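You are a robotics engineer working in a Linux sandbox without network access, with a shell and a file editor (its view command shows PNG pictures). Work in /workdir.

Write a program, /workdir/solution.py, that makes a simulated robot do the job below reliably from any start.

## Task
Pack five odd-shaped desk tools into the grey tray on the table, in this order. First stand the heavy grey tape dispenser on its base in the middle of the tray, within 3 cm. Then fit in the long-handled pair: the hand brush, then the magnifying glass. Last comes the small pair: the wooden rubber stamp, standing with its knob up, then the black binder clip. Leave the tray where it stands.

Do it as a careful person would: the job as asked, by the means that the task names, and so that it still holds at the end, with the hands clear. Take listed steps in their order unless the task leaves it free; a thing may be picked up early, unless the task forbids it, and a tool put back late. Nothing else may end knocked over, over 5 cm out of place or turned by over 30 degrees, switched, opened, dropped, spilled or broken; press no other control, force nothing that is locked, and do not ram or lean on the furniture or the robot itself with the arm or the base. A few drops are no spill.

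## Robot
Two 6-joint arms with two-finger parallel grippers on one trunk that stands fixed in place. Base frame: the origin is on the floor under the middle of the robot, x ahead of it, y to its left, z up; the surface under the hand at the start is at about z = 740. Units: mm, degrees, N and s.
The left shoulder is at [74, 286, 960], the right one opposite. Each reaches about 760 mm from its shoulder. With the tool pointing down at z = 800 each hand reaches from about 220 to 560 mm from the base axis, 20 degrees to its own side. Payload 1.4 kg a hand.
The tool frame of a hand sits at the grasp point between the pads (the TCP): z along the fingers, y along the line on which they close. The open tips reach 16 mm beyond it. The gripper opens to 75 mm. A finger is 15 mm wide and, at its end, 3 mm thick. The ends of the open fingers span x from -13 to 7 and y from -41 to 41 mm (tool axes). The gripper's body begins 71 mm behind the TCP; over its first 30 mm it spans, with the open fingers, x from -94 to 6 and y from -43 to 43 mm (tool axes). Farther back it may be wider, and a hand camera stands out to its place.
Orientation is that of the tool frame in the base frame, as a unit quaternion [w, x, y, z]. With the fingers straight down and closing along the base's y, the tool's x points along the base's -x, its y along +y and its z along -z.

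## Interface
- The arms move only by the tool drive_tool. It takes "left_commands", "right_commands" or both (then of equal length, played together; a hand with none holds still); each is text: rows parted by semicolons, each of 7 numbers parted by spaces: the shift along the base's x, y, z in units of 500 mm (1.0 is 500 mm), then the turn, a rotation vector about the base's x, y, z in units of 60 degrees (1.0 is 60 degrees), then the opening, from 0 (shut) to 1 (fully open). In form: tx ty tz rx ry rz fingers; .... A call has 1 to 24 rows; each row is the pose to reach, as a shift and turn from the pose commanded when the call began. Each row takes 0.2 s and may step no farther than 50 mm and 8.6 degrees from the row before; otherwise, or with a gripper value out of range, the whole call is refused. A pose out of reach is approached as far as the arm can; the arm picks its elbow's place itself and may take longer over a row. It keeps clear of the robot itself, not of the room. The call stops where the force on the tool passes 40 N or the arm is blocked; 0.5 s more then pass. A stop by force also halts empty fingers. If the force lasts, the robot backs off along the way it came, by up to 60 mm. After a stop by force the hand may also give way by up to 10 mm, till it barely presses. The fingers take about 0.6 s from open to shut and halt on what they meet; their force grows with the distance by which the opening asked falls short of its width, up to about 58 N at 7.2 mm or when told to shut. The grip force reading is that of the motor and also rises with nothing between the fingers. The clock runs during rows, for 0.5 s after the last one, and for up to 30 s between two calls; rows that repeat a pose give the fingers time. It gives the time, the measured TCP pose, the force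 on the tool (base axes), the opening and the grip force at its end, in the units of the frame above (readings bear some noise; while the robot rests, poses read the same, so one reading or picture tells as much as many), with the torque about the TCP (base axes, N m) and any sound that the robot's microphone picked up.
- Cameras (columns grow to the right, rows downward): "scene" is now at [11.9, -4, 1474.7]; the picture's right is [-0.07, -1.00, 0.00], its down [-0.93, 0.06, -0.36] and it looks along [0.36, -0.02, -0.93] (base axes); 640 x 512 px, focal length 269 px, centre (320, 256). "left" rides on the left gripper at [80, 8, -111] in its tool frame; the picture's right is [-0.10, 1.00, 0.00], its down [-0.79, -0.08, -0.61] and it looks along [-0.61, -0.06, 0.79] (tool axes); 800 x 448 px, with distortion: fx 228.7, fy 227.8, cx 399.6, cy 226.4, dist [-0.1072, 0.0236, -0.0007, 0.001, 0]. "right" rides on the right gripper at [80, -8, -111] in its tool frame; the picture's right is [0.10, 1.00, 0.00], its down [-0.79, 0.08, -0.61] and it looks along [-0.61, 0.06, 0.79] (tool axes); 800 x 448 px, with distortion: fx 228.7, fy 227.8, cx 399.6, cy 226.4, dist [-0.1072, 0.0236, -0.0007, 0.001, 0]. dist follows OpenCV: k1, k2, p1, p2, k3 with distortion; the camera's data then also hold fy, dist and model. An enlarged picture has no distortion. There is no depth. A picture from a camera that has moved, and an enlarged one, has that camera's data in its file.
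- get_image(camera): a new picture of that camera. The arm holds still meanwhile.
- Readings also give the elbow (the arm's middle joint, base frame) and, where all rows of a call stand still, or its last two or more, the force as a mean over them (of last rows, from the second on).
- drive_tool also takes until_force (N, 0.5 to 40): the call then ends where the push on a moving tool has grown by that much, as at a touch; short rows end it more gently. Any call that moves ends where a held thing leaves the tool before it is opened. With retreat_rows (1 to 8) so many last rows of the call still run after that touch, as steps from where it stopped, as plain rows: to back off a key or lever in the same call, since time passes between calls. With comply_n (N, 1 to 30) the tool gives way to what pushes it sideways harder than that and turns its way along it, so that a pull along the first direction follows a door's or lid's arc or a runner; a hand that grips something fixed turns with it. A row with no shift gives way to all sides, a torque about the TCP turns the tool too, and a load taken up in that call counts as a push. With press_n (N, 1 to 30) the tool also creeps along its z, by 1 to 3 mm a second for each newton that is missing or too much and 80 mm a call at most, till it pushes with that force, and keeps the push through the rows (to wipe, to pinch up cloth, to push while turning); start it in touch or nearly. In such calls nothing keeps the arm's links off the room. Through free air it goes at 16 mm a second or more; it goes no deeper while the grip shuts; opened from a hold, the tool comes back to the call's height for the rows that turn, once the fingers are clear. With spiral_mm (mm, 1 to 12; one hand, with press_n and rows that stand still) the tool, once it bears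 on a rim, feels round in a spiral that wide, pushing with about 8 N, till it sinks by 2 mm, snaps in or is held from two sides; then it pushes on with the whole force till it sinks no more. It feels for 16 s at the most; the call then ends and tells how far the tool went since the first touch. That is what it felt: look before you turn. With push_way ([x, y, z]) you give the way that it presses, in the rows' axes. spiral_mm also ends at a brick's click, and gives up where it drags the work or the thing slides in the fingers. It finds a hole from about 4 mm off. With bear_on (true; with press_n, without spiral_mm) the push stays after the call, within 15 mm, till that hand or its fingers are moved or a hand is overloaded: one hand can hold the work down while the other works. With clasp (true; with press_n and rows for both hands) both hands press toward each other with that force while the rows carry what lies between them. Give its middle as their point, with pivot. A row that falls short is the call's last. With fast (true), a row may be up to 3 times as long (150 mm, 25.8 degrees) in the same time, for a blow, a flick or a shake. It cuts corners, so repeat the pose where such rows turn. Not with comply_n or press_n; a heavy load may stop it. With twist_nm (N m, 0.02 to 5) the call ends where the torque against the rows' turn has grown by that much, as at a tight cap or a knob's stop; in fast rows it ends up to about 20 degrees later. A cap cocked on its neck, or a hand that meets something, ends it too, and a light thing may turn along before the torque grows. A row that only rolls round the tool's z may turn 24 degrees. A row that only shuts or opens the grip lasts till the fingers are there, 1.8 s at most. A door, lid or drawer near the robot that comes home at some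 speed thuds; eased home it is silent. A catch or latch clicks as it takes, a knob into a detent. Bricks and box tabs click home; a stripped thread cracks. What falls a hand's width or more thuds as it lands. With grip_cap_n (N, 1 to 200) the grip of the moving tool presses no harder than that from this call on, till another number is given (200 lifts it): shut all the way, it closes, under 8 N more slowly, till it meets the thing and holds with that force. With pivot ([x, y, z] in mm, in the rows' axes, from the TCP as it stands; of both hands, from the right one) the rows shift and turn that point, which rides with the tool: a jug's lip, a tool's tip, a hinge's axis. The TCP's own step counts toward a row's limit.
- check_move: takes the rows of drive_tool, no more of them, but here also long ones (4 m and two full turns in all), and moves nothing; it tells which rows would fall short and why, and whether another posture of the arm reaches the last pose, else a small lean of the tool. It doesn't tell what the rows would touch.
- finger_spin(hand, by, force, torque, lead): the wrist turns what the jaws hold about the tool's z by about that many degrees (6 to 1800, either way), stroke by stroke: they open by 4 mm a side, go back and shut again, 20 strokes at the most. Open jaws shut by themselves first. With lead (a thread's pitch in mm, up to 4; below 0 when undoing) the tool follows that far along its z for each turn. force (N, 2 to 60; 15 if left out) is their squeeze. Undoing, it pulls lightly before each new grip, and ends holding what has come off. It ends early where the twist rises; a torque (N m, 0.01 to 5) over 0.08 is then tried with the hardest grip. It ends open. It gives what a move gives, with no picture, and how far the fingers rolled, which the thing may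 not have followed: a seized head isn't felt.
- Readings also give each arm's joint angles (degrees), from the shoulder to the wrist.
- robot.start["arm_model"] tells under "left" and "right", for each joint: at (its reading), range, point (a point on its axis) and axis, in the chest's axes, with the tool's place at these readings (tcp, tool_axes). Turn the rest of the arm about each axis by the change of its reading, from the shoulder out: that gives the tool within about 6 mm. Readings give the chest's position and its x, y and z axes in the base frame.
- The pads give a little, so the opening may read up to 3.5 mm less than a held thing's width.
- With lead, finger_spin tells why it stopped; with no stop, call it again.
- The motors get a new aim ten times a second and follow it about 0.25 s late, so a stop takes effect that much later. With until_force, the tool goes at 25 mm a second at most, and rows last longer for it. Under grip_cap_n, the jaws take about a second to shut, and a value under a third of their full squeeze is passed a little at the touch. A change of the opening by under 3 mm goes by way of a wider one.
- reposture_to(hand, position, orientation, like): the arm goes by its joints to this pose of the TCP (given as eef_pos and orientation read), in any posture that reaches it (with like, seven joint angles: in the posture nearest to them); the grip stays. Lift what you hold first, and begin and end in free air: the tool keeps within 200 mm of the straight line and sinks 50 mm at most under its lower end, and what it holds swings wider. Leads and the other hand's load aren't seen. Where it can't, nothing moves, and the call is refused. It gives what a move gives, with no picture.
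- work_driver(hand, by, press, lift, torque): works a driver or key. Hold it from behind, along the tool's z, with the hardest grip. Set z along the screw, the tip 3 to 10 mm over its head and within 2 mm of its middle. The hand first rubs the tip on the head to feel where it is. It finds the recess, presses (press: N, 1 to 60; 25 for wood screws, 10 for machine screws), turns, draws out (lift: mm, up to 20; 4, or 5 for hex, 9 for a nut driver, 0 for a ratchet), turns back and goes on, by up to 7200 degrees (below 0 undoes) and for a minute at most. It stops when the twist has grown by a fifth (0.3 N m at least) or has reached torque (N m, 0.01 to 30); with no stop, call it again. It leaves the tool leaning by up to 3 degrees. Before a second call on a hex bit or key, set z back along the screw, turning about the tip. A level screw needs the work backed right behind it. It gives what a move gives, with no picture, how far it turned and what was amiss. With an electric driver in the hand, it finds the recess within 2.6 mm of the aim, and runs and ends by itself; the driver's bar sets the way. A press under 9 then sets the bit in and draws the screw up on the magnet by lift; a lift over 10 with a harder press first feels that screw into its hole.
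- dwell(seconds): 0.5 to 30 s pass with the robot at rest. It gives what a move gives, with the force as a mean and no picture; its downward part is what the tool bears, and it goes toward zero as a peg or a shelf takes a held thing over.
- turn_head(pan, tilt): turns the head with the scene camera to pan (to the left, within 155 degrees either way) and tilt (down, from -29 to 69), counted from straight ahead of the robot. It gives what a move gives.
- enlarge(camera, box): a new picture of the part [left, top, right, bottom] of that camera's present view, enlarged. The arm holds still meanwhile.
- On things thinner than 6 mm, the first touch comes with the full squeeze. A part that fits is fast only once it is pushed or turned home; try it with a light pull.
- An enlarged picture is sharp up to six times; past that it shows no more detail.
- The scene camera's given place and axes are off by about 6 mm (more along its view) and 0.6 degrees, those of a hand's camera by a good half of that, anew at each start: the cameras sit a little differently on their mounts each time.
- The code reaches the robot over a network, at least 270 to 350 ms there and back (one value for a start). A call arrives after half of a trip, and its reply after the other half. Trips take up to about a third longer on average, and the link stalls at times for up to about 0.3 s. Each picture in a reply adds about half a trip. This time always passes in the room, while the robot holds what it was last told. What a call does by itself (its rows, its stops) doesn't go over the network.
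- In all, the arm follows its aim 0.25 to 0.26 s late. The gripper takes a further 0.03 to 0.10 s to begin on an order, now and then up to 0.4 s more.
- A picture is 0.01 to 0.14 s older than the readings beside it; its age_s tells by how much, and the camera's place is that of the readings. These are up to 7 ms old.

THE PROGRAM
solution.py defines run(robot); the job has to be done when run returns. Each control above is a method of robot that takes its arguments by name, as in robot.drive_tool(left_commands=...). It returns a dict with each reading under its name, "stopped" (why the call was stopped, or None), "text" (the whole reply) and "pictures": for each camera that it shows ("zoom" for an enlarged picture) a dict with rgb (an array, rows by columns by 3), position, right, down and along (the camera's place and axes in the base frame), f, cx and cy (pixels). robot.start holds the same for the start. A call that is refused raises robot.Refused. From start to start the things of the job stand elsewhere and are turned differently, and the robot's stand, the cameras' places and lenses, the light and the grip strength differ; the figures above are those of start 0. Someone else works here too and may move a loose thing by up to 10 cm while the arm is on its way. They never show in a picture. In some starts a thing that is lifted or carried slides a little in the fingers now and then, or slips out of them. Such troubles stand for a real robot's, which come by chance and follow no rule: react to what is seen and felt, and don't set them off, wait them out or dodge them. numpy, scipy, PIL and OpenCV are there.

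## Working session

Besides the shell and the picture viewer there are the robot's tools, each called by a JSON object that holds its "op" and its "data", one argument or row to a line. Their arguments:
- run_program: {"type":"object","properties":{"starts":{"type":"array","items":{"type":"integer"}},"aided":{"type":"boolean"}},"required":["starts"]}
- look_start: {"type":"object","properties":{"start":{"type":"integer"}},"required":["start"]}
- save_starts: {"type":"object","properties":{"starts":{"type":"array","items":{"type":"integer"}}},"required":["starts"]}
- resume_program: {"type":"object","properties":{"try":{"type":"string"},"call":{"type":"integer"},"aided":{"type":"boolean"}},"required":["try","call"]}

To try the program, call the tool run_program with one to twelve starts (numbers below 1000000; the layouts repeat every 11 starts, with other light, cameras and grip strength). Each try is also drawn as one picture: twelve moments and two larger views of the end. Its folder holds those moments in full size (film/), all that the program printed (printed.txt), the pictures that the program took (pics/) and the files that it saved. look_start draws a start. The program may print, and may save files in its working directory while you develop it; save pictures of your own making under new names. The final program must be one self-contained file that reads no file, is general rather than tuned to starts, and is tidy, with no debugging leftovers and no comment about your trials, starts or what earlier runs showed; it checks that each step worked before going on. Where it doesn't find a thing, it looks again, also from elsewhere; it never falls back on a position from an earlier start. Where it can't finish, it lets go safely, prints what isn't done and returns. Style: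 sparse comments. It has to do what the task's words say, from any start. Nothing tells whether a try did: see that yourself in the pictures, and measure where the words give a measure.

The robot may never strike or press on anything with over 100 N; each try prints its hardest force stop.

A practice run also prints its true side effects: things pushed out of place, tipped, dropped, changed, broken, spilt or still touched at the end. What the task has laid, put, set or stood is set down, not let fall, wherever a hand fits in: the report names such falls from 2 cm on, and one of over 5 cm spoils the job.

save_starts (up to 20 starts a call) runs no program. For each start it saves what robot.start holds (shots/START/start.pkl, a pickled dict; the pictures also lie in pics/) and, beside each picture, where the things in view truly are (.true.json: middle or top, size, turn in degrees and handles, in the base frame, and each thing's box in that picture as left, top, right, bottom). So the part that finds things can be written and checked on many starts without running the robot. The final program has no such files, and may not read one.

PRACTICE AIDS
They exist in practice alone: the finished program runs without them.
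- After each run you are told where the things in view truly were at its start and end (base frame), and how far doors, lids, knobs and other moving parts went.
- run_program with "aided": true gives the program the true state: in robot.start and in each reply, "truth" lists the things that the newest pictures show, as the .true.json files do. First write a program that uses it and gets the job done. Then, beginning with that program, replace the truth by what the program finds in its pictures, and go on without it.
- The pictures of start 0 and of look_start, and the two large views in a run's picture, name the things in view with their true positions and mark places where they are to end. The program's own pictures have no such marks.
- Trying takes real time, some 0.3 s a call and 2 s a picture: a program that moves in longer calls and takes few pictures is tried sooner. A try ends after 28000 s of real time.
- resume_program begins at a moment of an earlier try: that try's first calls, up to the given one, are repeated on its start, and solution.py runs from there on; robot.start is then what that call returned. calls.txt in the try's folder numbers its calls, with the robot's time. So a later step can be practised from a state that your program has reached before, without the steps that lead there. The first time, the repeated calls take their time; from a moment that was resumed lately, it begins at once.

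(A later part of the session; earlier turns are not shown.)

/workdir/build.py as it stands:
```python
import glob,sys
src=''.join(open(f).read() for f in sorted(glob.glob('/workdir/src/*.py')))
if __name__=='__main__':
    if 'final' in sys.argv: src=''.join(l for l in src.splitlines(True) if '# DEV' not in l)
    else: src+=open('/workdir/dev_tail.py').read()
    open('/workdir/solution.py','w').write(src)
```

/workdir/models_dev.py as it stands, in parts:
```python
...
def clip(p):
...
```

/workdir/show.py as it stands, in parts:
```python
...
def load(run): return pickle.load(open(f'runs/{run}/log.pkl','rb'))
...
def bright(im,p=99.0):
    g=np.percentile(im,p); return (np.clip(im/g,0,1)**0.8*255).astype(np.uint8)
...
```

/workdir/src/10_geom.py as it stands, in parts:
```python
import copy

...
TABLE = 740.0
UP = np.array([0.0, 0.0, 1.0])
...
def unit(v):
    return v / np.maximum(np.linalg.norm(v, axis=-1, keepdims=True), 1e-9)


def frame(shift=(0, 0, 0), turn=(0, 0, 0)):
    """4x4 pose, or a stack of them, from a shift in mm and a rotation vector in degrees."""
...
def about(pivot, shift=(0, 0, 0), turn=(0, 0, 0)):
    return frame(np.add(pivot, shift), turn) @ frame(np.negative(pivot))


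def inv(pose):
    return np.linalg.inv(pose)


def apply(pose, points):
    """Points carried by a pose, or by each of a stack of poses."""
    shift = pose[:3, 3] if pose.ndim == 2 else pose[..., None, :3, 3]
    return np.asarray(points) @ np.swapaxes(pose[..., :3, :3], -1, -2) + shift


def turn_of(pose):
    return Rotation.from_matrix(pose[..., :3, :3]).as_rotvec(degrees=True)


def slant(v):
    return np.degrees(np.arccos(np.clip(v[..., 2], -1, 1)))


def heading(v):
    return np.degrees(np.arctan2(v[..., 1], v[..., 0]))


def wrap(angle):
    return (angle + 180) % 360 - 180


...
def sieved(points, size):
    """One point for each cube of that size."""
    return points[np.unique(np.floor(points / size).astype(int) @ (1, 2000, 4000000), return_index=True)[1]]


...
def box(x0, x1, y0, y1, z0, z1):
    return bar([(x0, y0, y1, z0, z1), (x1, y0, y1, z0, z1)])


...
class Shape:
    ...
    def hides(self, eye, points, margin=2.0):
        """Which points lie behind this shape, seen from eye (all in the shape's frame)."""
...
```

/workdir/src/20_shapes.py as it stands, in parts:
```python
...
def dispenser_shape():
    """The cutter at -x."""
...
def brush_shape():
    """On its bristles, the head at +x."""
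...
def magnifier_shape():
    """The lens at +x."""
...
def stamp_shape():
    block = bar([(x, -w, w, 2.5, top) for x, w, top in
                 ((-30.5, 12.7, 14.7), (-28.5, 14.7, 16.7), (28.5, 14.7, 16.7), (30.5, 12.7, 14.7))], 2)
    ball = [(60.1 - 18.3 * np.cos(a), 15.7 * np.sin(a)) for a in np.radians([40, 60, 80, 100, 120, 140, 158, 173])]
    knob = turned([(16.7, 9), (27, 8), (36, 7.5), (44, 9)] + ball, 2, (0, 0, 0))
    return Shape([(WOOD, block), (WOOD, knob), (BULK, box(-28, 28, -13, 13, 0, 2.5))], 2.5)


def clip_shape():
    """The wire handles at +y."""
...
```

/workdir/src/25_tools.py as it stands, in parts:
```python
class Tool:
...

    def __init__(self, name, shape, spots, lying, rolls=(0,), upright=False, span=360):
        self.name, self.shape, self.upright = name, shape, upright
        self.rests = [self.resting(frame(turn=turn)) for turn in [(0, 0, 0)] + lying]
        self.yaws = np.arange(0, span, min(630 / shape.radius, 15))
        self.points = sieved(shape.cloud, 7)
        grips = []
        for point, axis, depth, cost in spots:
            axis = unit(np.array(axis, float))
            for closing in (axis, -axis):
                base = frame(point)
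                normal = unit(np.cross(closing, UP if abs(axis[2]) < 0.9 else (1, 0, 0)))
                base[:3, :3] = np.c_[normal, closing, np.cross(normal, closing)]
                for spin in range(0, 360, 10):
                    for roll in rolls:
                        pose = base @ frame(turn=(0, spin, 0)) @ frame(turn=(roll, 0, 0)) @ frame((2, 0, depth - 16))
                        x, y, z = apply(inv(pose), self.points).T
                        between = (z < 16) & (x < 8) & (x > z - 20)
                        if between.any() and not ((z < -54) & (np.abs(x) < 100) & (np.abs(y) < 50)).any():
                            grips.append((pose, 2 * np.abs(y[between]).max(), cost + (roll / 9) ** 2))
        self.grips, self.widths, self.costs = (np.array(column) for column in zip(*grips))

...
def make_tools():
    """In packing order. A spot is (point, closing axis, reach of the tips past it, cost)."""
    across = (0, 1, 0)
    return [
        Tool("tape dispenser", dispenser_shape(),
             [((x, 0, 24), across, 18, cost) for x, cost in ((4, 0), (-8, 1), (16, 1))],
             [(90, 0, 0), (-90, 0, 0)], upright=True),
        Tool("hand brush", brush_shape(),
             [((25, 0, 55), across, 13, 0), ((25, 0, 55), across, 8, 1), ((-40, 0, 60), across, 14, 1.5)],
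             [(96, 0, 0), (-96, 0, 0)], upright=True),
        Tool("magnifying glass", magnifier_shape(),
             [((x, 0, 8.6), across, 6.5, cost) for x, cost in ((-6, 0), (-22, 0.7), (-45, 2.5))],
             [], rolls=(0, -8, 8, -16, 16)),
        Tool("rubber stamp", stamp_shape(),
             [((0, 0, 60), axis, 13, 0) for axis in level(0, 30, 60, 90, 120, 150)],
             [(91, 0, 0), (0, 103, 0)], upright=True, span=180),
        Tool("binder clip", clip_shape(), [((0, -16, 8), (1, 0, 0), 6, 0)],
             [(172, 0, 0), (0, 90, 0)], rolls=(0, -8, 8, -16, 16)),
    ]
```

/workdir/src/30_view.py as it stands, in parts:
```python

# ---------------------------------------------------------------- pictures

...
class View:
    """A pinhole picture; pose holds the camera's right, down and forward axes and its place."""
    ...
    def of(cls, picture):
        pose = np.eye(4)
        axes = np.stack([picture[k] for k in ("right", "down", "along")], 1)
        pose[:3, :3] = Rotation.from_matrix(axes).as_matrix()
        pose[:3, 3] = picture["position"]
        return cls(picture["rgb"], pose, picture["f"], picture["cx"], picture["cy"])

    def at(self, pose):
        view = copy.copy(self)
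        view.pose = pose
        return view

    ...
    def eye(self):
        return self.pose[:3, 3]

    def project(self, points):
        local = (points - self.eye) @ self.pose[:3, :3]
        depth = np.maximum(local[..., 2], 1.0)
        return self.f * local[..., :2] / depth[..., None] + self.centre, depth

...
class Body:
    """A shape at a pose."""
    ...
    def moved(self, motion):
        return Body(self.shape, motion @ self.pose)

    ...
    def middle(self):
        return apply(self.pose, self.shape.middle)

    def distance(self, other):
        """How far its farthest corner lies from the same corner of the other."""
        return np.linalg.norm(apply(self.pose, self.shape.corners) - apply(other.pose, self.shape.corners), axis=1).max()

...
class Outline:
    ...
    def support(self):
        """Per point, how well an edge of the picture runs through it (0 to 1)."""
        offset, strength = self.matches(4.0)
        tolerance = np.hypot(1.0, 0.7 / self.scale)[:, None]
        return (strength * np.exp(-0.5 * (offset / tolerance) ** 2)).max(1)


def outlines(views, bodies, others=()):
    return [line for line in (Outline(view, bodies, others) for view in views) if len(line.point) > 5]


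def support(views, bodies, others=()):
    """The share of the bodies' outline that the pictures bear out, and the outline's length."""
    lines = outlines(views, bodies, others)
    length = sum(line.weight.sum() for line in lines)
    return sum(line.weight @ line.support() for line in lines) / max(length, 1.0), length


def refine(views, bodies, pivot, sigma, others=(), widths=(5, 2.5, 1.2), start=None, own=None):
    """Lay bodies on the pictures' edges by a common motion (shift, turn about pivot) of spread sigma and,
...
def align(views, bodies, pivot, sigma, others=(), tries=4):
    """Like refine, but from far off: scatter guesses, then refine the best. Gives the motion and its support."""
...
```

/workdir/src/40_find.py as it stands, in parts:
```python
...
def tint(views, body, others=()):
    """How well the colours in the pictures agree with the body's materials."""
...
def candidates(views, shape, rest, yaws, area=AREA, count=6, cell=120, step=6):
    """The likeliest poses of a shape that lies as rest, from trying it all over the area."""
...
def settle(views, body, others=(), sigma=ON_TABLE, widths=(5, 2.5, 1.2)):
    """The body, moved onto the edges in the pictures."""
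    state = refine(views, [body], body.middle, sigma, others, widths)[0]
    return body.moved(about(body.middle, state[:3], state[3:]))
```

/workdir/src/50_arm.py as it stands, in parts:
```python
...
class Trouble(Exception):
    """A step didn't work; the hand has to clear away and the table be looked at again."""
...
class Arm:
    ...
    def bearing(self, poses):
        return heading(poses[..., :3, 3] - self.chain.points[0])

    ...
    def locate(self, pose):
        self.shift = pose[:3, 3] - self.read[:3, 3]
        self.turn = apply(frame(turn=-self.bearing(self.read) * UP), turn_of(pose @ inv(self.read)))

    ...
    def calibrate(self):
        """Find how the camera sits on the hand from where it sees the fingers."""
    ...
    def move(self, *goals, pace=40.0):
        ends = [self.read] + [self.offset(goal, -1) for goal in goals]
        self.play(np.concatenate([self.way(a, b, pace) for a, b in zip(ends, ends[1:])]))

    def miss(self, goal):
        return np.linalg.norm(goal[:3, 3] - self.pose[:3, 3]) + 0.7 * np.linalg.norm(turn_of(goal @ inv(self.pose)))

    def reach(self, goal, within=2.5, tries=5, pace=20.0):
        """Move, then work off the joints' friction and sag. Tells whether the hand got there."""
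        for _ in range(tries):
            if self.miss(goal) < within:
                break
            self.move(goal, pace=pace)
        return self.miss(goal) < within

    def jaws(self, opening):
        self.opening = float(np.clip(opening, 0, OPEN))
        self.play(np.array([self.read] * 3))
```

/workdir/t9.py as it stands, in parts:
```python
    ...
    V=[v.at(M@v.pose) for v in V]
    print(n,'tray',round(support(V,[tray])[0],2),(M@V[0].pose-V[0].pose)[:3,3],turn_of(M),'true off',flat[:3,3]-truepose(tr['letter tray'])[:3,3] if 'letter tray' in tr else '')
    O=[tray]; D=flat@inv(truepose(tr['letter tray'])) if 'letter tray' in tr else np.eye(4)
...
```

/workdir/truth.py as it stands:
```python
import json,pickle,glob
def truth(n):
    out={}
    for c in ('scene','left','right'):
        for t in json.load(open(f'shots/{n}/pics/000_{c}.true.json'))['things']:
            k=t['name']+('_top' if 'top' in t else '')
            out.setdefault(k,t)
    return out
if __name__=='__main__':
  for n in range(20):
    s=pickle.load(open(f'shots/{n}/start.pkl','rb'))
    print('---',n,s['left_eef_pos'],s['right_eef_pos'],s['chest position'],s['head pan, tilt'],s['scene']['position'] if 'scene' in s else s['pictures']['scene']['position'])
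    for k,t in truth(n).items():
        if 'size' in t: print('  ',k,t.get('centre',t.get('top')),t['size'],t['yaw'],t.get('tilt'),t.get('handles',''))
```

```bash
cd /workdir && python - <<'E'
s=open('/workdir/src/25_tools.py').read()
s=s.replace('''    def __init__(self, name, shape, spots, lying, rolls=(0,), upright=False, span=360):
        self.name, self.shape, self.upright = name, shape, upright
''','''    def __init__(self, name, shape, sure, spots, lying, rolls=(0,), upright=False, span=360):
        self.name, self.shape, self.sure, self.upright = name, shape, sure, upright
        self.body = None
        self.set_down = False
''')
for a,b in (("dispenser_shape(),","dispenser_shape(), 0.58,"),("brush_shape(),","brush_shape(), 0.48,"),("magnifier_shape(),","magnifier_shape(), 0.74,"),("stamp_shape(),","stamp_shape(), 0.68,"),("clip_shape(),","clip_shape(), 0.70,")): s=s.replace(a,b)
open('/workdir/src/25_tools.py','w').write(s)
E
cat > src/60_world.py <<'E'


# ---------------------------------------------------------------- what is where

FLOOR = 4.0  # of the tray, over the table
INSIDE = np.array([166.0, 121.0])


class World:
    """Where the tray and the tools are, in a frame in which the tray stands level on the table."""

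    def __init__(self, robot):
        self.robot = robot
        self.tools = make_tools()
        self.tray = self.crate = self.head = None
        self.fix = np.eye(4)

    def bodies(self, without=None):
        return [self.tray] + [tool.body for tool in self.tools if tool.body and tool is not without]

    def margin(self, points):
        """How far points are inside the tray's walls."""
        return (INSIDE - np.abs(apply(inv(self.tray.pose), points)[..., :2])).min(-1)

    def ground(self, points):
        return TABLE + FLOOR * (self.margin(points) > -4)

    def turn_head(self, pan, tilt):
        self.robot.turn_head(pan=pan, tilt=tilt)
        self.head = View.of(self.robot.get_image(camera="scene")["pictures"]["scene"])

    def picture(self, points, least=53):
        """An enlarged scene view that holds these points."""
        pixels = self.head.at(self.head.pose @ self.fix).project(points)[0]
        low, high = pixels.min(0), pixels.max(0)
        half = np.array([1, 0.8]) * min(max(least, *(high - low) / (2, 1.6)), 160)
        centre = np.clip((low + high) / 2, half, self.head.size - half)
        reply = self.robot.enlarge(camera="scene", box=[int(round(v)) for v in (*(centre - half), *(centre + half))])
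        view = View.of(reply["pictures"]["zoom"])
        return view.at(view.pose @ self.fix)

    def overview(self):
        (near, right), (far, left) = AREA
        return [self.picture(np.array([(near, side, TABLE), (far, 0, TABLE + 165), (near, 0, TABLE)]))
                for side in (left, right)]

    def find_tray(self):
        """Find the tray, and from its size and slant the scene camera's error; then the clear box."""
        views = self.overview()
        loose = np.array([5, 5, 6, 0.5, 0.5, 2])
        for span in (12, 180):
            found = [settle(views, body, sigma=loose) for body in candidates(views, TRAY, np.eye(4), np.arange(-span, span + 1, 3))]
            share, tray = max(((support(views, [body])[0], body) for body in found), key=lambda f: f[0])
            if share > 0.25:
                break
        log("tray", share)  # DEV
        if share < 0.22:
            return None
        self.tray = Body(TRAY, frame((*tray.pose[:2, 3], TABLE), heading(tray.pose[:3, 0]) * UP))
        motion = self.tray.pose @ inv(tray.pose)
        self.fix = self.fix @ inv(views[0].pose) @ motion @ views[0].pose
        views = [view.at(motion @ view.pose) for view in views]
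        found = [settle(views, body) for body in candidates(views, CRATE_LINES, np.eye(4), np.arange(0, 180, 3), AREA + (120, 0))]
        share, crate = max(((support(views, [body])[0], body) for body in found), key=lambda f: f[0])
        self.crate = Body(CRATE, crate.pose) if share > 0.17 else None
        log("crate", share, crate.pose[:3, 3], heading(crate.pose[:3, 0]))  # DEV
        return views

    def ranked(self, views, bodies, others):
        """The bodies fitted to the views, each with its merit, the best first."""
        fitted = [settle(views, body, others) for body in bodies]
        merits = [support(views, [body], others, 0.25 * body.shape.radius)[0] + 0.3 * tint(views, body, others) for body in fitted]
        return sorted(zip(merits, fitted), key=lambda f: -f[0])

    def search(self, tool, views, rests, area):
        found = [body for rest in rests for body in candidates(views, tool.shape, rest, tool.yaws, area, 8)]
        found = [body.moved(frame((self.ground(body.middle) - TABLE) * UP)) for body in found]
        solid = self.bodies(tool)[1:]
        return [body for body in found if not any(other.holds(body.middle) for other in solid)]

    def find(self, tool, views, closer=True):
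        """Look for a tool where it was, then everywhere, then lying in other ways."""
        known, others, best = tool.body, self.bodies(tool), (0, None)
        stages = [(tool.rests[:1], AREA), (tool.rests[1:], AREA)]
        if known:
            stages.insert(0, (tool.rests[:1], known.pose[:2, 3] + np.array([[-120], [120]])))
        for rests, area in stages:
            found = self.ranked(views, self.search(tool, views, rests, area) + [known] * bool(known), others)
            if known and found[0][0] > tool.sure - 0.12 and found[0][1].distance(known) < 6:
                best = found[0][0] + 0.12, found[0][1]
                break
            rivals = [body for merit, body in found if merit > max(found[0][0] - 0.12, 0.45 * tool.sure)]
            for _ in range(3 if closer else 0):
                if rivals:
                    here = [body for body in rivals if np.linalg.norm(body.middle - rivals[0].middle) < 60]
                    rivals = [body for body in rivals if body not in here]
                    zoom = self.picture(np.vstack([apply(body.pose, body.shape.corners) for body in here]))
                    best = max(best, self.ranked([zoom], here, others)[0], key=lambda f: f[0])
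            if found and not closer:
                best = max(best, found[0], key=lambda f: f[0])
            if best[0] > tool.sure:
                break
        tool.body = best[1] if best[0] > 0.75 * tool.sure else None
        if not (known and tool.body and tool.body.distance(known) < 15):
            tool.set_down = False
        log("find", tool.name, best[0], check(self, tool))  # DEV

    def survey(self, views=None):
        views = views or self.overview()
        for tool in self.tools:
            self.find(tool, views)

    def observe(self, arm, rough, target=None, held=None):
        """Take a picture from the hand; from it, correct the hand's pose and the places of things near it.
        held is a body in the tool's frame; it is returned as it now sits."""
        view = arm.picture()
        parts = arm.parts(np.eye(4))
        if held:
            pivot = np.zeros(3)
            state, share = align([view], [held], pivot, np.array([4, 1.5, 4, 3, 7, 3]), parts)
            held = held.moved(about(pivot, state[:3], state[3:]))
            parts.append(held)
            log("held", state, share)  # DEV
        pose = arm.pose
        view, parts, pivot = view.at(pose @ view.pose), [part.moved(pose) for part in parts], pose[:3, 3]
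        tools = [tool for tool in self.tools if tool.body]
        sigma = np.array([7, 7, 5, 1.8, 1.8, 1.8]) * rough
        state, share = align([view], self.bodies(), pivot, sigma, parts)
        own = [np.zeros(6)] + [np.array([1, 1, 0.1, 0.1, 0.1, 1]) * (3 if tool is target else 1.5) for tool in tools]
        state, bodies = refine([view], self.bodies(), pivot, sigma, parts, (2.5, 1.6, 1.2), state, own)
        motion = inv(about(pivot, state[:3], state[3:]))
        view, parts = view.at(motion @ view.pose), [part.moved(motion) for part in parts]
        share = support([view], bodies, parts)[0]
        marks = {}
        for tool, body in zip(tools, bodies[1:]):
            marks[tool] = support([view], [body], parts + [b for b in bodies if b is not body])
        log("observe", arm.side, state, share, {t.name[:5]: (round(m[0], 2), round(m[1])) for t, m in marks.items()})  # DEV
        sketch(view, bodies + parts)  # DEV
        if share < 0.2:
            raise Trouble(f"the {arm.side} hand's camera doesn't show what was expected")
        arm.locate(motion @ pose)
        for tool, body in zip(tools, bodies[1:]):
            share, length = marks[tool]
            if share > 0.22:
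                tool.body = body
            elif tool is target:
                raise Trouble(f"the {tool.name} isn't where it was")
        return held
E
python - <<'E'
s=open('/workdir/src/30_view.py').read()
s=s.replace('''def support(views, bodies, others=()):''','''def support(views, bodies, others=(), least=1.0):''').replace("/ max(length, 1.0), length","/ max(length, least), length")
s=s.replace('''    def distance(self, other):''','''    def holds(self, point):
        point = apply(inv(self.pose), point)
        return ((point > self.shape.low) & (point < self.shape.high)).all()

    def distance(self, other):''')
open('/workdir/src/30_view.py','w').write(s)
s=open('/workdir/src/60_world.py').read()
s=s.replace("0.25 * body.shape.radius","2 * body.shape.radius")
open('/workdir/src/60_world.py','w').write(s)
E
cat > src/70_plan.py <<'E'


# ---------------------------------------------------------------- planning

HOVER = 100.0
HEIGHTS = np.array([0, 14, 32, 54, 77, HOVER])
JAW_POINTS = np.vstack([sieved(FINGER.cloud, 8), FINGER.edge[FINGER.edge[:, 2] > -20][::2]])
PALM_POINTS = sieved(np.vstack([PALM.cloud, HAND_CAMERA.cloud]), 15)
PALM_POINTS = PALM_POINTS[PALM_POINTS[:, 2] > -170]
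Plan = namedtuple("Plan", "cost pose opening tilt")


class Room:
    """Distance from the things on the table, on a grid."""

    ORIGIN, CELL, SIZE, FAR = np.array([100.0, -700.0, TABLE]), np.array([2.0, 2.0, 4.0]), (380, 700, 50), 28

    def __init__(self, world, without=None):
        self.world = world
        solid = np.zeros(self.SIZE, bool)
        for body in world.bodies(without):
            points = body.shape.cloud
            solid[self.cells(apply(body.pose, points[points[:, 2] > 5]))] = True
        solid = np.logical_or.accumulate(solid[..., ::-1], 2)[..., ::-1].copy()
        if world.crate:
            solid[self.cells(apply(world.crate.pose, CRATE.cloud))] = True
        flat = np.array([np.minimum(2 * cv2.distanceTransform(np.uint8(~layer), cv2.DIST_L2, 5), self.FAR) ** 2
                         for layer in np.moveaxis(solid, 2, 0)], np.uint16)
        near = flat.copy()
        for k in range(1, self.FAR // 4):
            np.minimum(near[k:], flat[:-k] + (4 * k) ** 2, out=near[k:])
            np.minimum(near[:-k], flat[k:] + (4 * k) ** 2, out=near[:-k])
        self.squares = np.moveaxis(near, 0, 2)

    def cells(self, points):
        index = np.clip((points - self.ORIGIN) / self.CELL, 0, np.subtract(self.SIZE, 1)).astype(int)
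        return index[..., 0], index[..., 1], index[..., 2]

    def gap(self, poses, points):
        stack = poses.reshape(-1, 4, 4)
        least = [self.squares[self.cells(apply(stack[i:i + 200], points))].min(1) for i in range(0, len(stack), 200)]
        return np.sqrt(np.concatenate(least).astype(float)).reshape(poses.shape[:-2])

    def hand_gap(self, poses, openings):
        jaw = frame(np.multiply.outer(openings, (0, 0.5, 0)))
        return np.minimum.reduce([self.gap(poses @ side @ jaw, JAW_POINTS) for side in (np.eye(4), np.diag([1, -1, 1, 1]))]
                                 + [self.gap(poses, PALM_POINTS)])

    def height(self, poses, openings):
        """Of the hand's lowest corner over the table or the tray's floor."""
        jaw = frame(np.multiply.outer(openings, (0, 0.5, 0)))
        parts = [apply(poses @ side @ jaw, FINGER.corners) for side in (np.eye(4), np.diag([1, -1, 1, 1]))]
        corners = np.concatenate(parts + [apply(poses, HAND_CAMERA.corners) - 8 * UP], -2)
        return corners[..., 2].min(-1) - self.world.ground(poses[..., :3, 3])


def raised(poses, height, tilt=0.0):
    """The poses on the way in from above; with tilt, the way slopes sideways to pass under something."""
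    axis = unit(np.cross(poses[..., :3, 1], UP)) * tilt
    return about(poses[..., :3, 3], height * frame(turn=axis)[..., :3, 2], axis * min(height / 30, 1)) @ poses


def rate(arm, room, poses, widths, costs, tilts=(0,), count=300):
    """For tool poses at which to take or leave something: a plan for each that is in reach and has room."""
    lean = slant(-poses[:, :3, 2])
    wrist = np.abs(wrap(heading(poses[:, :3, 1]) - 90 - arm.bearing(poses)))
    costs = costs + (lean / 22) ** 2
    index = np.flatnonzero((lean < 56) & (np.abs(poses[:, 2, 1]) < 0.42) & (wrist < 130) & (widths < OPEN - 8))
    index = index[np.argsort(costs[index])[:12 * count]]
    plans = {}
    for tilt in tilts if len(index) else ():
        slack = np.minimum(arm.slack(poses[index]), arm.slack(raised(poses[index], HOVER, tilt)) + 2)
        price = costs[index] + 5 * np.exp(-np.maximum(slack, 0) / 5) + abs(tilt) / 12
        order = np.argsort(np.where(slack > 2, price, np.inf))[:min(count, (slack > 2).sum())]
        chosen, price = index[order], price[order]
        for spare, risk in ((9, 0), (6, 0.7), (4, 2)) if len(order) else ():
            openings = np.minimum(widths[chosen] + 2 * spare, OPEN)
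            lift = np.maximum(1 - room.height(poses[chosen], openings), 0)
            ends = frame(lift[:, None] * UP) @ poses[chosen]
            gap = room.hand_gap(np.array([raised(ends, h, tilt) for h in HEIGHTS]), openings).min(0)
            total = price + risk + (lift / 2.5) ** 2 + 9 * np.exp(-gap / 4)
            for k in np.flatnonzero((gap > 0) & (lift < 6)):
                if chosen[k] not in plans or total[k] < plans[chosen[k]].cost:
                    plans[chosen[k]] = Plan(total[k], ends[k], openings[k], tilt)
    return plans


def slots(world, room, tool):
    """Poses in the tray for a tool, and their costs."""
    if tool is world.tools[0]:
        # A little off the middle, to leave the brush a lane on its own side.
        brush = world.tools[1].body
        side = np.sign(apply(inv(world.tray.pose), brush.middle)[1]) if brush else 1
        places = [(x, -side * y) for x, y in ((6, 15), (0, 15), (6, 8))]
        local = frame([(*place, FLOOR) for place in places for _ in "ab"], [(0, 0, 90), (0, 0, -90)] * len(places))
        poses = world.tray.pose @ local
        return poses, np.repeat([0, 0.5, 3], 2) + 12 * np.exp(-room.gap(poses, tool.points) / 4)
    outline = sieved(tool.shape.cloud * (1, 1, 0), 6) + 2 * UP
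    grid = np.stack(np.meshgrid(np.arange(-150, 151, 3), np.arange(-108, 109, 3), [FLOOR]), -1).reshape(-1, 3)
    patch = np.floor(grid[:, :2] / 45 + 0.5) @ (1, 100)
    hull = outline[ConvexHull(outline[:, :2]).vertices]
    poses, costs = [], []
    for yaw in range(0, 360, 5 if tool.shape.radius > 90 else 15):
        flat = apply(frame(turn=yaw * UP), hull)[:, :2]
        gap = np.minimum(INSIDE - (grid[:, :2] + flat.max(0)), INSIDE + (grid[:, :2] + flat.min(0))).min(1)
        keep = np.flatnonzero(gap > 1)
        if len(keep):
            tried = world.tray.pose @ frame(grid[keep], yaw * UP)
            gap = np.minimum(gap[keep], room.gap(tried, outline))
            for label in np.unique(patch[keep]):
                best = np.argmax(np.where(patch[keep] == label, gap, -1))
                if gap[best] > 1:
                    poses.append(tried[best])
                    costs.append(12 * np.exp(-gap[best] / 6))
    poses, costs = np.array(poses).reshape(-1, 4, 4), np.array(costs)
    if len(poses):
        middles = apply(poses, tool.shape.middle[None])[:, 0]
        costs += 2.0 * np.any([body.hides(world.head.eye, middles - 4 * UP) for body in world.bodies(tool)], 0)
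    order = np.argsort(costs)[:150]
    return poses[order], costs[order]


def plan_transfer(arms, room, tool, places, place_costs):
    """The arm, the grasp and the place that cost least together."""
    best = None
    for arm in arms:
        grasps = rate(arm, room, tool.body.pose @ tool.grips, tool.widths, tool.costs, (0, -8, 8, -15, 15), 80)
        grips = sorted(grasps, key=lambda g: grasps[g].cost)[:40]
        if not grips or not len(places):
            continue
        holds = inv(tool.body.pose) @ np.array([grasps[g].pose for g in grips])
        costs = np.add.outer(place_costs, [grasps[g].cost for g in grips]).ravel()
        ends = rate(arm, room, (places[:, None] @ holds).reshape(-1, 4, 4), np.tile(tool.widths[grips], len(places)), costs)
        if ends:
            k = min(ends, key=lambda k: ends[k].cost)
            if not best or ends[k].cost < best[0]:
                grip = grips[k % len(grips)]
                best = ends[k].cost, arm, grasps[grip], tool.widths[grip], places[k // len(grips)], ends[k]
    return best


def route(arm, room, goal, held=None):
    """Poses to pass on the way to goal: straight if there is room, else higher up or nearer the robot."""
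    start, options = arm.pose, []
    for back, up in ((0, 0), (0, 30), (40, 30), (0, 70), (60, 70)):
        stops = [frame((-back, 0, up)) @ pose for pose in (start, goal)] * bool(up) + [goal]
        path = np.concatenate([arm.way(a, b, 15) for a, b in zip([start] + stops, stops)])
        gap = room.hand_gap(path, np.full(len(path), arm.opening if held is None else arm.width))
        if held:
            gap = np.minimum(gap, room.gap(path @ held.pose, sieved(held.shape.cloud, 8)))
        options.append((min(gap.min() - min(gap[0], gap[-1], 16), 0) - 3 * (arm.slack(path).min() < 0) - (up + back) / 60, stops))
        if options[-1][0] > -1.5:
            break
    return max(options, key=lambda option: option[0])[1]
E
sed -i 's/^import copy$/import copy\nfrom collections import namedtuple/' src/10_geom.py
cat > src/80_job.py <<'E'


# ---------------------------------------------------------------- the job

class Job:
    def __init__(self, robot):
        self.robot = robot
        self.world = World(robot)
        self.arms = [Arm(robot, side) for side in ("left", "right")]

    def prepare(self):
        for arm in self.arms:
            arm.move(arm.park)
        for pan, tilt in ((0, 60), (8, 52), (-8, 66)):
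            self.world.turn_head(pan, tilt)
            views = self.world.find_tray()
            if views:
                break
        else:
            return False
        self.world.survey(views)
        for arm in self.arms:
            arm.calibrate()
            try:
                self.world.observe(arm, 1.6)
            except Trouble as trouble:
                print(trouble)
        return True

    def packed(self, tool):
        """Whether it has been set down in the tray and still lies as it should."""
        if not (tool.body and tool.set_down):
            return False
        pose = inv(self.world.tray.pose) @ tool.body.pose
        if tool is self.world.tools[0] and np.linalg.norm(pose[:2, 3]) > 26:
            return False
        inside = self.world.margin(apply(tool.body.pose, tool.points)).min() > -6
        return inside and (slant(pose[:3, 2]) < 10 or not tool.upright)

    def pick(self, arm, room, tool, grasp, width):
        hold = inv(tool.body.pose) @ grasp.pose

        def above(height):
            return raised(tool.body.pose @ hold, height, grasp.tilt)

        arm.opening = grasp.opening
        arm.move(*route(arm, Room(self.world), above(HOVER)))
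        self.world.observe(arm, 1.0, tool)
        clear = max(tool.body.middle[2] * 2 - TABLE - grasp.pose[2, 3] + 28, 34)
        arm.move(above(clear + 15), pace=30)
        arm.reach(above(clear), 3)
        self.world.observe(arm, 0.4, tool)
        arm.reach(above(clear), 3)
        if clear > 45:
            arm.move(above(30), pace=12)
        arm.reach(above(12), 2.2, pace=10)
        arm.reach(above(0), 1.8, 4, pace=8)
        log("at grasp", (inv(above(0)) @ arm.pose)[:3, 3], turn_of(inv(above(0)) @ arm.pose))  # DEV
        if arm.miss(above(0)) > 7:
            raise Trouble(f"the fingers don't get down round the {tool.name}")
        held = tool.body.moved(inv(arm.pose))
        held = held.moved(frame((0, -apply(held.pose, hold[:3, 3])[1], 0)))
        arm.jaws(0)
        log("grip", arm.width, width)  # DEV
        if not width - 8 < arm.width < width + 6:
            arm.jaws(grasp.opening)
            raise Trouble(f"the fingers didn't close on the {tool.name} as they should")
        path = [above(height) for height in (30, HOVER)]
        tool.body = None
        arm.move(*path, pace=15)
        arm.reach(path[-1], 8, 3)
        return held

    def place(self, arm, room, tool, held, slot, end):
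        def above(height):
            return frame(height * UP) @ slot @ inv(held.pose)

        width = arm.width
        arm.move(*route(arm, room, above(HOVER), held), pace=25)
        arm.reach(above(HOVER), 8, 2)
        held = self.world.observe(arm, 1.0, held=held)
        arm.reach(above(85), 3.5)
        arm.move(above(45), pace=12)
        arm.reach(above(24), 3, pace=10)
        held = self.world.observe(arm, 0.4, held=held)
        if arm.width < width - 8:
            raise Trouble(f"the {tool.name} has slipped out")
        arm.reach(above(12), 2.2, pace=10)
        stalls = 0
        for _ in range(16):
            before = arm.pose
            goal = frame((before[2, 3] - 5 - above(0)[2, 3]) * UP) @ above(0)
            arm.move(goal if stalls == 0 else frame(-5 * UP) @ before)
            height = apply(arm.pose @ held.pose, tool.points)[:, 2].min() - slot[2, 3]
            stalls = stalls + 1 if before[2, 3] - arm.pose[2, 3] < 1.8 else 0
            log("down", height, before[2, 3] - arm.pose[2, 3])  # DEV
            if (stalls >= 2 and height < 5) or stalls >= 5 or height < -12:
                break
        body = held.moved(arm.pose)
        arm.jaws(max(end.opening, arm.width + 8))
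        tool.body = Body(tool.shape, frame((*body.pose[:2, 3], slot[2, 3]), heading(body.pose[:3, 0]) * UP))
        tool.set_down = True
        arm.move(raised(arm.pose, HOVER), pace=12)

    def transfer(self, tool):
        room = Room(self.world, tool)
        plan = plan_transfer(self.arms, room, tool, *slots(self.world, room, tool))
        if not plan:
            raise Trouble(f"there is no way to take the {tool.name} and fit it in")
        cost, arm, grasp, width, slot, end = plan
        log("plan", tool.name, arm.side, cost, describe(grasp), describe(end), (inv(self.world.tray.pose) @ slot)[:3, 3], heading(slot[:3, 0]))  # DEV
        held = self.pick(arm, room, tool, grasp, width)
        self.place(arm, room, tool, held, slot, end)

    def clear_away(self):
        for arm in self.arms:
            if arm.miss(arm.park) > 30:
                if arm.opening == 0:
                    arm.jaws(arm.width + 14)
                rise = TABLE + 140 - arm.pose[2, 3]
                if rise > 10:
                    arm.move(raised(arm.pose, rise), pace=15)
                arm.move(*route(arm, Room(self.world), arm.park))

    def run(self):
        if not self.prepare():
            print("Not done: the tray wasn't found.")
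            return
        for _ in range(8):
            left = [tool for tool in self.world.tools if not self.packed(tool)]
            if not left:
                return
            try:
                if not left[0].body:
                    raise Trouble(f"the {left[0].name} wasn't found")
                self.transfer(left[0])
            except Trouble as trouble:
                print(trouble)
            self.clear_away()
            self.world.survey()
        print("Not done:", ", ".join(tool.name for tool in self.world.tools if not self.packed(tool)))


def run(robot):
    robot = Spy(robot)  # DEV
    Job(robot).run()
    robot.finish()  # DEV
E
cat > dev_tail.py <<'E'


import pickle, time
np.set_printoptions(precision=1, suppress=True, linewidth=200)
SPY = None
NAMES = ('letter tray', 'tape dispenser', 'hand brush', 'magnifying glass', 'rubber stamp', 'binder clip')

class Spy:
    def __init__(s, robot):
        global SPY
        SPY = s; s.r = robot; s.start = robot.start; s.Refused = robot.Refused; s.truth = {}; s.n = 0; s.t = 0; s.k = 0; s.t0 = time.time(); s.lines = []
        s.see(robot.start)
    def see(s, r):
        s.t = r.get('t', s.t)
        for t in r.get('truth', []):
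            if 'centre' in t and t['name'] in NAMES: s.truth[t['name']] = t
    def __getattr__(s, name):
        def call(**kw):
            r = getattr(s.r, name)(**kw); s.n += 1; s.see(r)
            if r.get('stopped'): log('STOPPED', r['stopped'])
            for line in r['text'].splitlines():
                if 'sound' in line or 'heard' in line: log('SOUND', line)
            return r
        return call
    def finish(s):
        log('end; real', time.time() - s.t0, 'cpu', time.process_time())

def log(*a):
    line = f'[{SPY.n if SPY else 0} {SPY.t if SPY else 0:.0f}s] ' + ' '.join(f'{x:.2f}' if isinstance(x, (float, np.floating)) else str(x).replace('np.float64', '') for x in a)
    if SPY: open('log.txt', 'a').write(line + '\n')
    else: print(line)

def describe(p):
    return f'(c{p.cost:.1f} p{p.pose[:3, 3]} yaw{wrap(heading(p.pose[:3, 1]) - 90):.0f} lean{slant(-p.pose[:3, 2]):.0f} roll{90 - slant(p.pose[:3, 1]):.0f} open{p.opening:.0f} tilt{p.tilt})'

def check(world, tool):
    if not tool.body: return 'NONE'
    p = inv(world.tray.pose) @ tool.body.pose
    out = f'{p[:3, 3]} yaw {heading(p[:3, 0]):.0f} tilt {slant(p[:3, 2]):.0f}'
    if SPY and tool.name in SPY.truth and 'letter tray' in SPY.truth:
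        t, y = SPY.truth[tool.name], SPY.truth['letter tray']
        q = apply(inv(frame((*y['centre'][:2], TABLE), (0, 0, y['yaw'] + 90))), t['centre'])
        out += f" | true {q} yaw {t['yaw'] - y['yaw'] - 90:.0f} tilt {t.get('tilt')}"
    return out

def sketch(view, bodies):
    if not SPY: return
    im = (np.clip(view.rgb / np.percentile(view.rgb, 99), 0, 1) ** .7 * 255).astype(np.uint8)
    for o in outlines([view], bodies):
        for (u, v), k in zip(o.pixel, o.support()):
            cv2.circle(im, (int(u * 16), int(v * 16)), 10, (int(255 * (1 - min(1, k * 1.6))), int(255 * min(1, k * 1.6)), 0), -1, cv2.LINE_AA, 4)
    cv2.putText(im, str(SPY.n), (5, 25), 0, .9, (255, 0, 255), 2)
    cv2.imwrite(f'o{SPY.n:03d}.jpg', im[..., ::-1], [cv2.IMWRITE_JPEG_QUALITY, 88])
    pickle.dump(dict(pose=view.pose, f=view.f, centre=view.centre, n=SPY.n, poses=[(len(b.shape.corners), b.pose) for b in bodies], truth=dict(SPY.truth)), open(f'o{SPY.n:03d}.pkl', 'wb'))
E
cat > core.py <<'E'
import build,time,pickle,sys,glob
exec(compile(build.src+open('/workdir/dev_tail.py').read(),'all','exec'))
from show import *
cv2.setNumThreads(1)
def truepose(t): return frame([*t['centre'][:2],t['foot_top_z'][0]],[0,0,t['yaw']+(90 if t['name']=='letter tray' else 0)])
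def draw(view,bodies,others=(),s=1):
    im=cv2.resize(bright(view.rgb),None,fx=s,fy=s,interpolation=cv2.INTER_CUBIC)
    for o in outlines([view],bodies,others):
        for (u,v),k in zip((o.pixel+.5)*s-.5,o.support()): cv2.circle(im,(int(u*16),int(v*16)),14,(int(255*(1-min(1,k*1.6))),int(255*min(1,k*1.6)),0),-1,cv2.LINE_AA,4)
    return im
E
cat > t10.py <<'E'
from core import *
from truth import truth
class R: start=pickle.load(open('shots/0/start.pkl','rb'))
arms=[Arm(R,s) for s in ('left','right')]
for n in map(int,sys.argv[1:]):
    tr=truth(n); w=World(R); w.tray=Body(TRAY,truepose(tr['letter tray'])); w.head=View.of(R.start['pictures']['scene'])
    c=np.array(tr['letter tray']['centre']); w.crate=Body(CRATE,frame((c[0]+274,c[1]-315,740),(0,0,90)))
    for t in w.tools: t.body=Body(t.shape,truepose(tr[t.name]))
    print('--',n)
    for t in w.tools:
        t0=time.time(); room=Room(w,t); t1=time.time(); S=slots(w,room,t); t2=time.time(); plan=plan_transfer(arms,room,t,*S); t3=time.time()
        if not plan: print(t.name,'NO PLAN',len(S[0])); continue
        cost,arm,grasp,width,slot,end=plan
        print(f'{t.name[:5]} {arm.side[0]} {t1-t0:.1f} {t2-t1:.1f} {t3-t2:.1f}',describe(grasp),describe(end),(inv(w.tray.pose)@slot)[:2,3],round(heading(slot[:3,0])))
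        t.body=Body(t.shape,slot)
E
export OMP_NUM_THREADS=1 OPENBLAS_NUM_THREADS=1; python t10.py 0 1 4 10
```

```text
-- 0
tape  r 0.3 0.0 0.3 (c0.0 p[ 431. -405.  762.] yaw-90 lean0 roll0 open75 tilt0) (c0.1 p[416. -46. 766.] yaw90 lean0 roll0 open75 tilt0) [  6. -15.] 90
hand  l 0.2 0.4 0.3 (c1.5 p[346. 145. 802.] yaw0 lean0 roll0 open39 tilt0) (c8.5 p[347.  57. 806.] yaw0 lean0 roll0 open39 tilt0) [-21.  90.] 0
magni l 0.2 1.1 1.3 (c0.0 p[463.4 282.4 758.1] yaw71 lean0 roll0 open34 tilt0) (c1.6 p[323.4 -43.7 762.1] yaw-115 lean0 roll0 open34 tilt0) [-90. -18.] -115
rubbe r 0.3 0.3 1.1 (c0.0 p[ 336.  -397.8  803. ] yaw-6 lean0 roll0 open49 tilt0) (c0.5 p[276.3  -5.  807. ] yaw-30 lean0 roll0 open49 tilt0) [-132.   27.] -90
binde r 0.2 0.3 0.9 (c5.4 p[ 337.2 -208.7  758.5] yaw18 lean20 roll0 open44 tilt0) (c6.4 p[506.3 -48.6 762.5] yaw30 lean20 roll0 open50 tilt0) [ 87. -21.] 120
-- 1
tape  r 0.2 0.0 0.2 (c0.3 p[ 515.  -423.4  761.7] yaw-90 lean10 roll0 open75 tilt0) (c0.6 p[466.  -45.6 765.7] yaw90 lean10 roll0 open75 tilt0) [  6. -15.] 90
hand  l 0.2 0.4 0.3 (c3.5 p[396. 124. 802.] yaw0 lean0 roll0 open33 tilt0) (c10.6 p[397.  57. 806.] yaw0 lean0 roll0 open39 tilt0) [-21.  90.] 0
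magni l 0.2 1.3 1.6 (c0.0 p[450.1 351.1 758.1] yaw-31 lean0 roll0 open34 tilt0) (c1.7 p[373.4 -43.7 762.1] yaw-115 lean0 roll0 open34 tilt0) [-90. -18.] -115
rubbe r 0.2 0.4 1.3 (c0.7 p[ 527.  -299.5  802.6] yaw90 lean10 roll0 open48 tilt0) (c1.5 p[326.8  -8.2 806.6] yaw60 lean10 roll0 open48 tilt0) [-132.   27.] -90
binde r 0.2 0.3 1.2 (c4.8 p[ 451.1 -190.9  760.6] yaw-54 lean13 roll8 open45 tilt0) (c7.2 p[572.6 -37.7 765. ] yaw-91 lean13 roll8 open51 tilt0) [114. -21.] 180
-- 4
tape  r 0.2 0.0 0.3 (c3.4 p[ 516. -368.  762.] yaw90 lean0 roll0 open69 tilt-8) (c3.8 p[416.  -4. 766.] yaw90 lean0 roll0 open75 tilt0) [  6. -15.] -90
hand  l 0.2 0.5 0.4 (c1.5 p[346. 195. 802.] yaw0 lean0 roll0 open39 tilt0) (c6.7 p[347. 107. 806.] yaw0 lean0 roll0 open39 tilt0) [-21.  90.] 0
magni l 0.2 1.3 1.6 (c0.0 p[469.6 370.2 758.1] yaw-27 lean0 roll0 open34 tilt0) (c1.8 p[306.   -7.5 762.1] yaw-120 lean0 roll0 open34 tilt0) [-102.  -21.] 60
rubbe r 0.2 0.4 1.4 (c0.0 p[ 346.8 -389.4  803. ] yaw-52 lean0 roll0 open49 tilt0) (c0.4 p[345. -52. 807.] yaw0 lean0 roll0 open49 tilt0) [-63. -69.] 90
binde r 0.2 0.3 1.0 (c4.2 p[ 409.9 -162.   758.5] yaw22 lean20 roll0 open44 tilt0) (c5.3 p[498.6   3.6 762.5] yaw45 lean20 roll0 open50 tilt0) [ 81. -21.] 135
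-- 10
tape  r 0.2 0.0 0.3 (c3.1 p[ 552.  -281.4  761.7] yaw-90 lean10 roll0 open75 tilt8) (c3.4 p[466.  -33.6 765.7] yaw90 lean10 roll0 open75 tilt0) [  6. -15.] 90
hand  l 0.2 0.4 0.2 (c1.6 p[396. 145. 802.] yaw0 lean0 roll0 open39 tilt0) (c8.7 p[397.  57. 806.] yaw0 lean0 roll0 open39 tilt0) [-21.  90.] 0
magni l 0.2 1.1 1.2 (c0.3 p[547.  297.4 758. ] yaw43 lean10 roll0 open34 tilt0) (c2.1 p[374.1 -42.3 762. ] yaw-115 lean10 roll0 open34 tilt0) [-90. -18.] -115
rubbe r 0.2 0.3 0.9 (c0.1 p[ 478.2 -253.   803. ] yaw-95 lean0 roll0 open49 tilt0) (c0.7 p[328.  -8. 807.] yaw90 lean0 roll0 open49 tilt0) [-132.   27.] 90
binde r 0.2 0.3 1.2 (c1.4 p[ 372.3 -287.3  758.5] yaw94 lean20 roll0 open50 tilt0) (c2.5 p[548.6 -91.4 762.5] yaw45 lean20 roll0 open50 tilt0) [ 81. -66.] 135all:999: RuntimeWarning: overflow encountered in multiply
```

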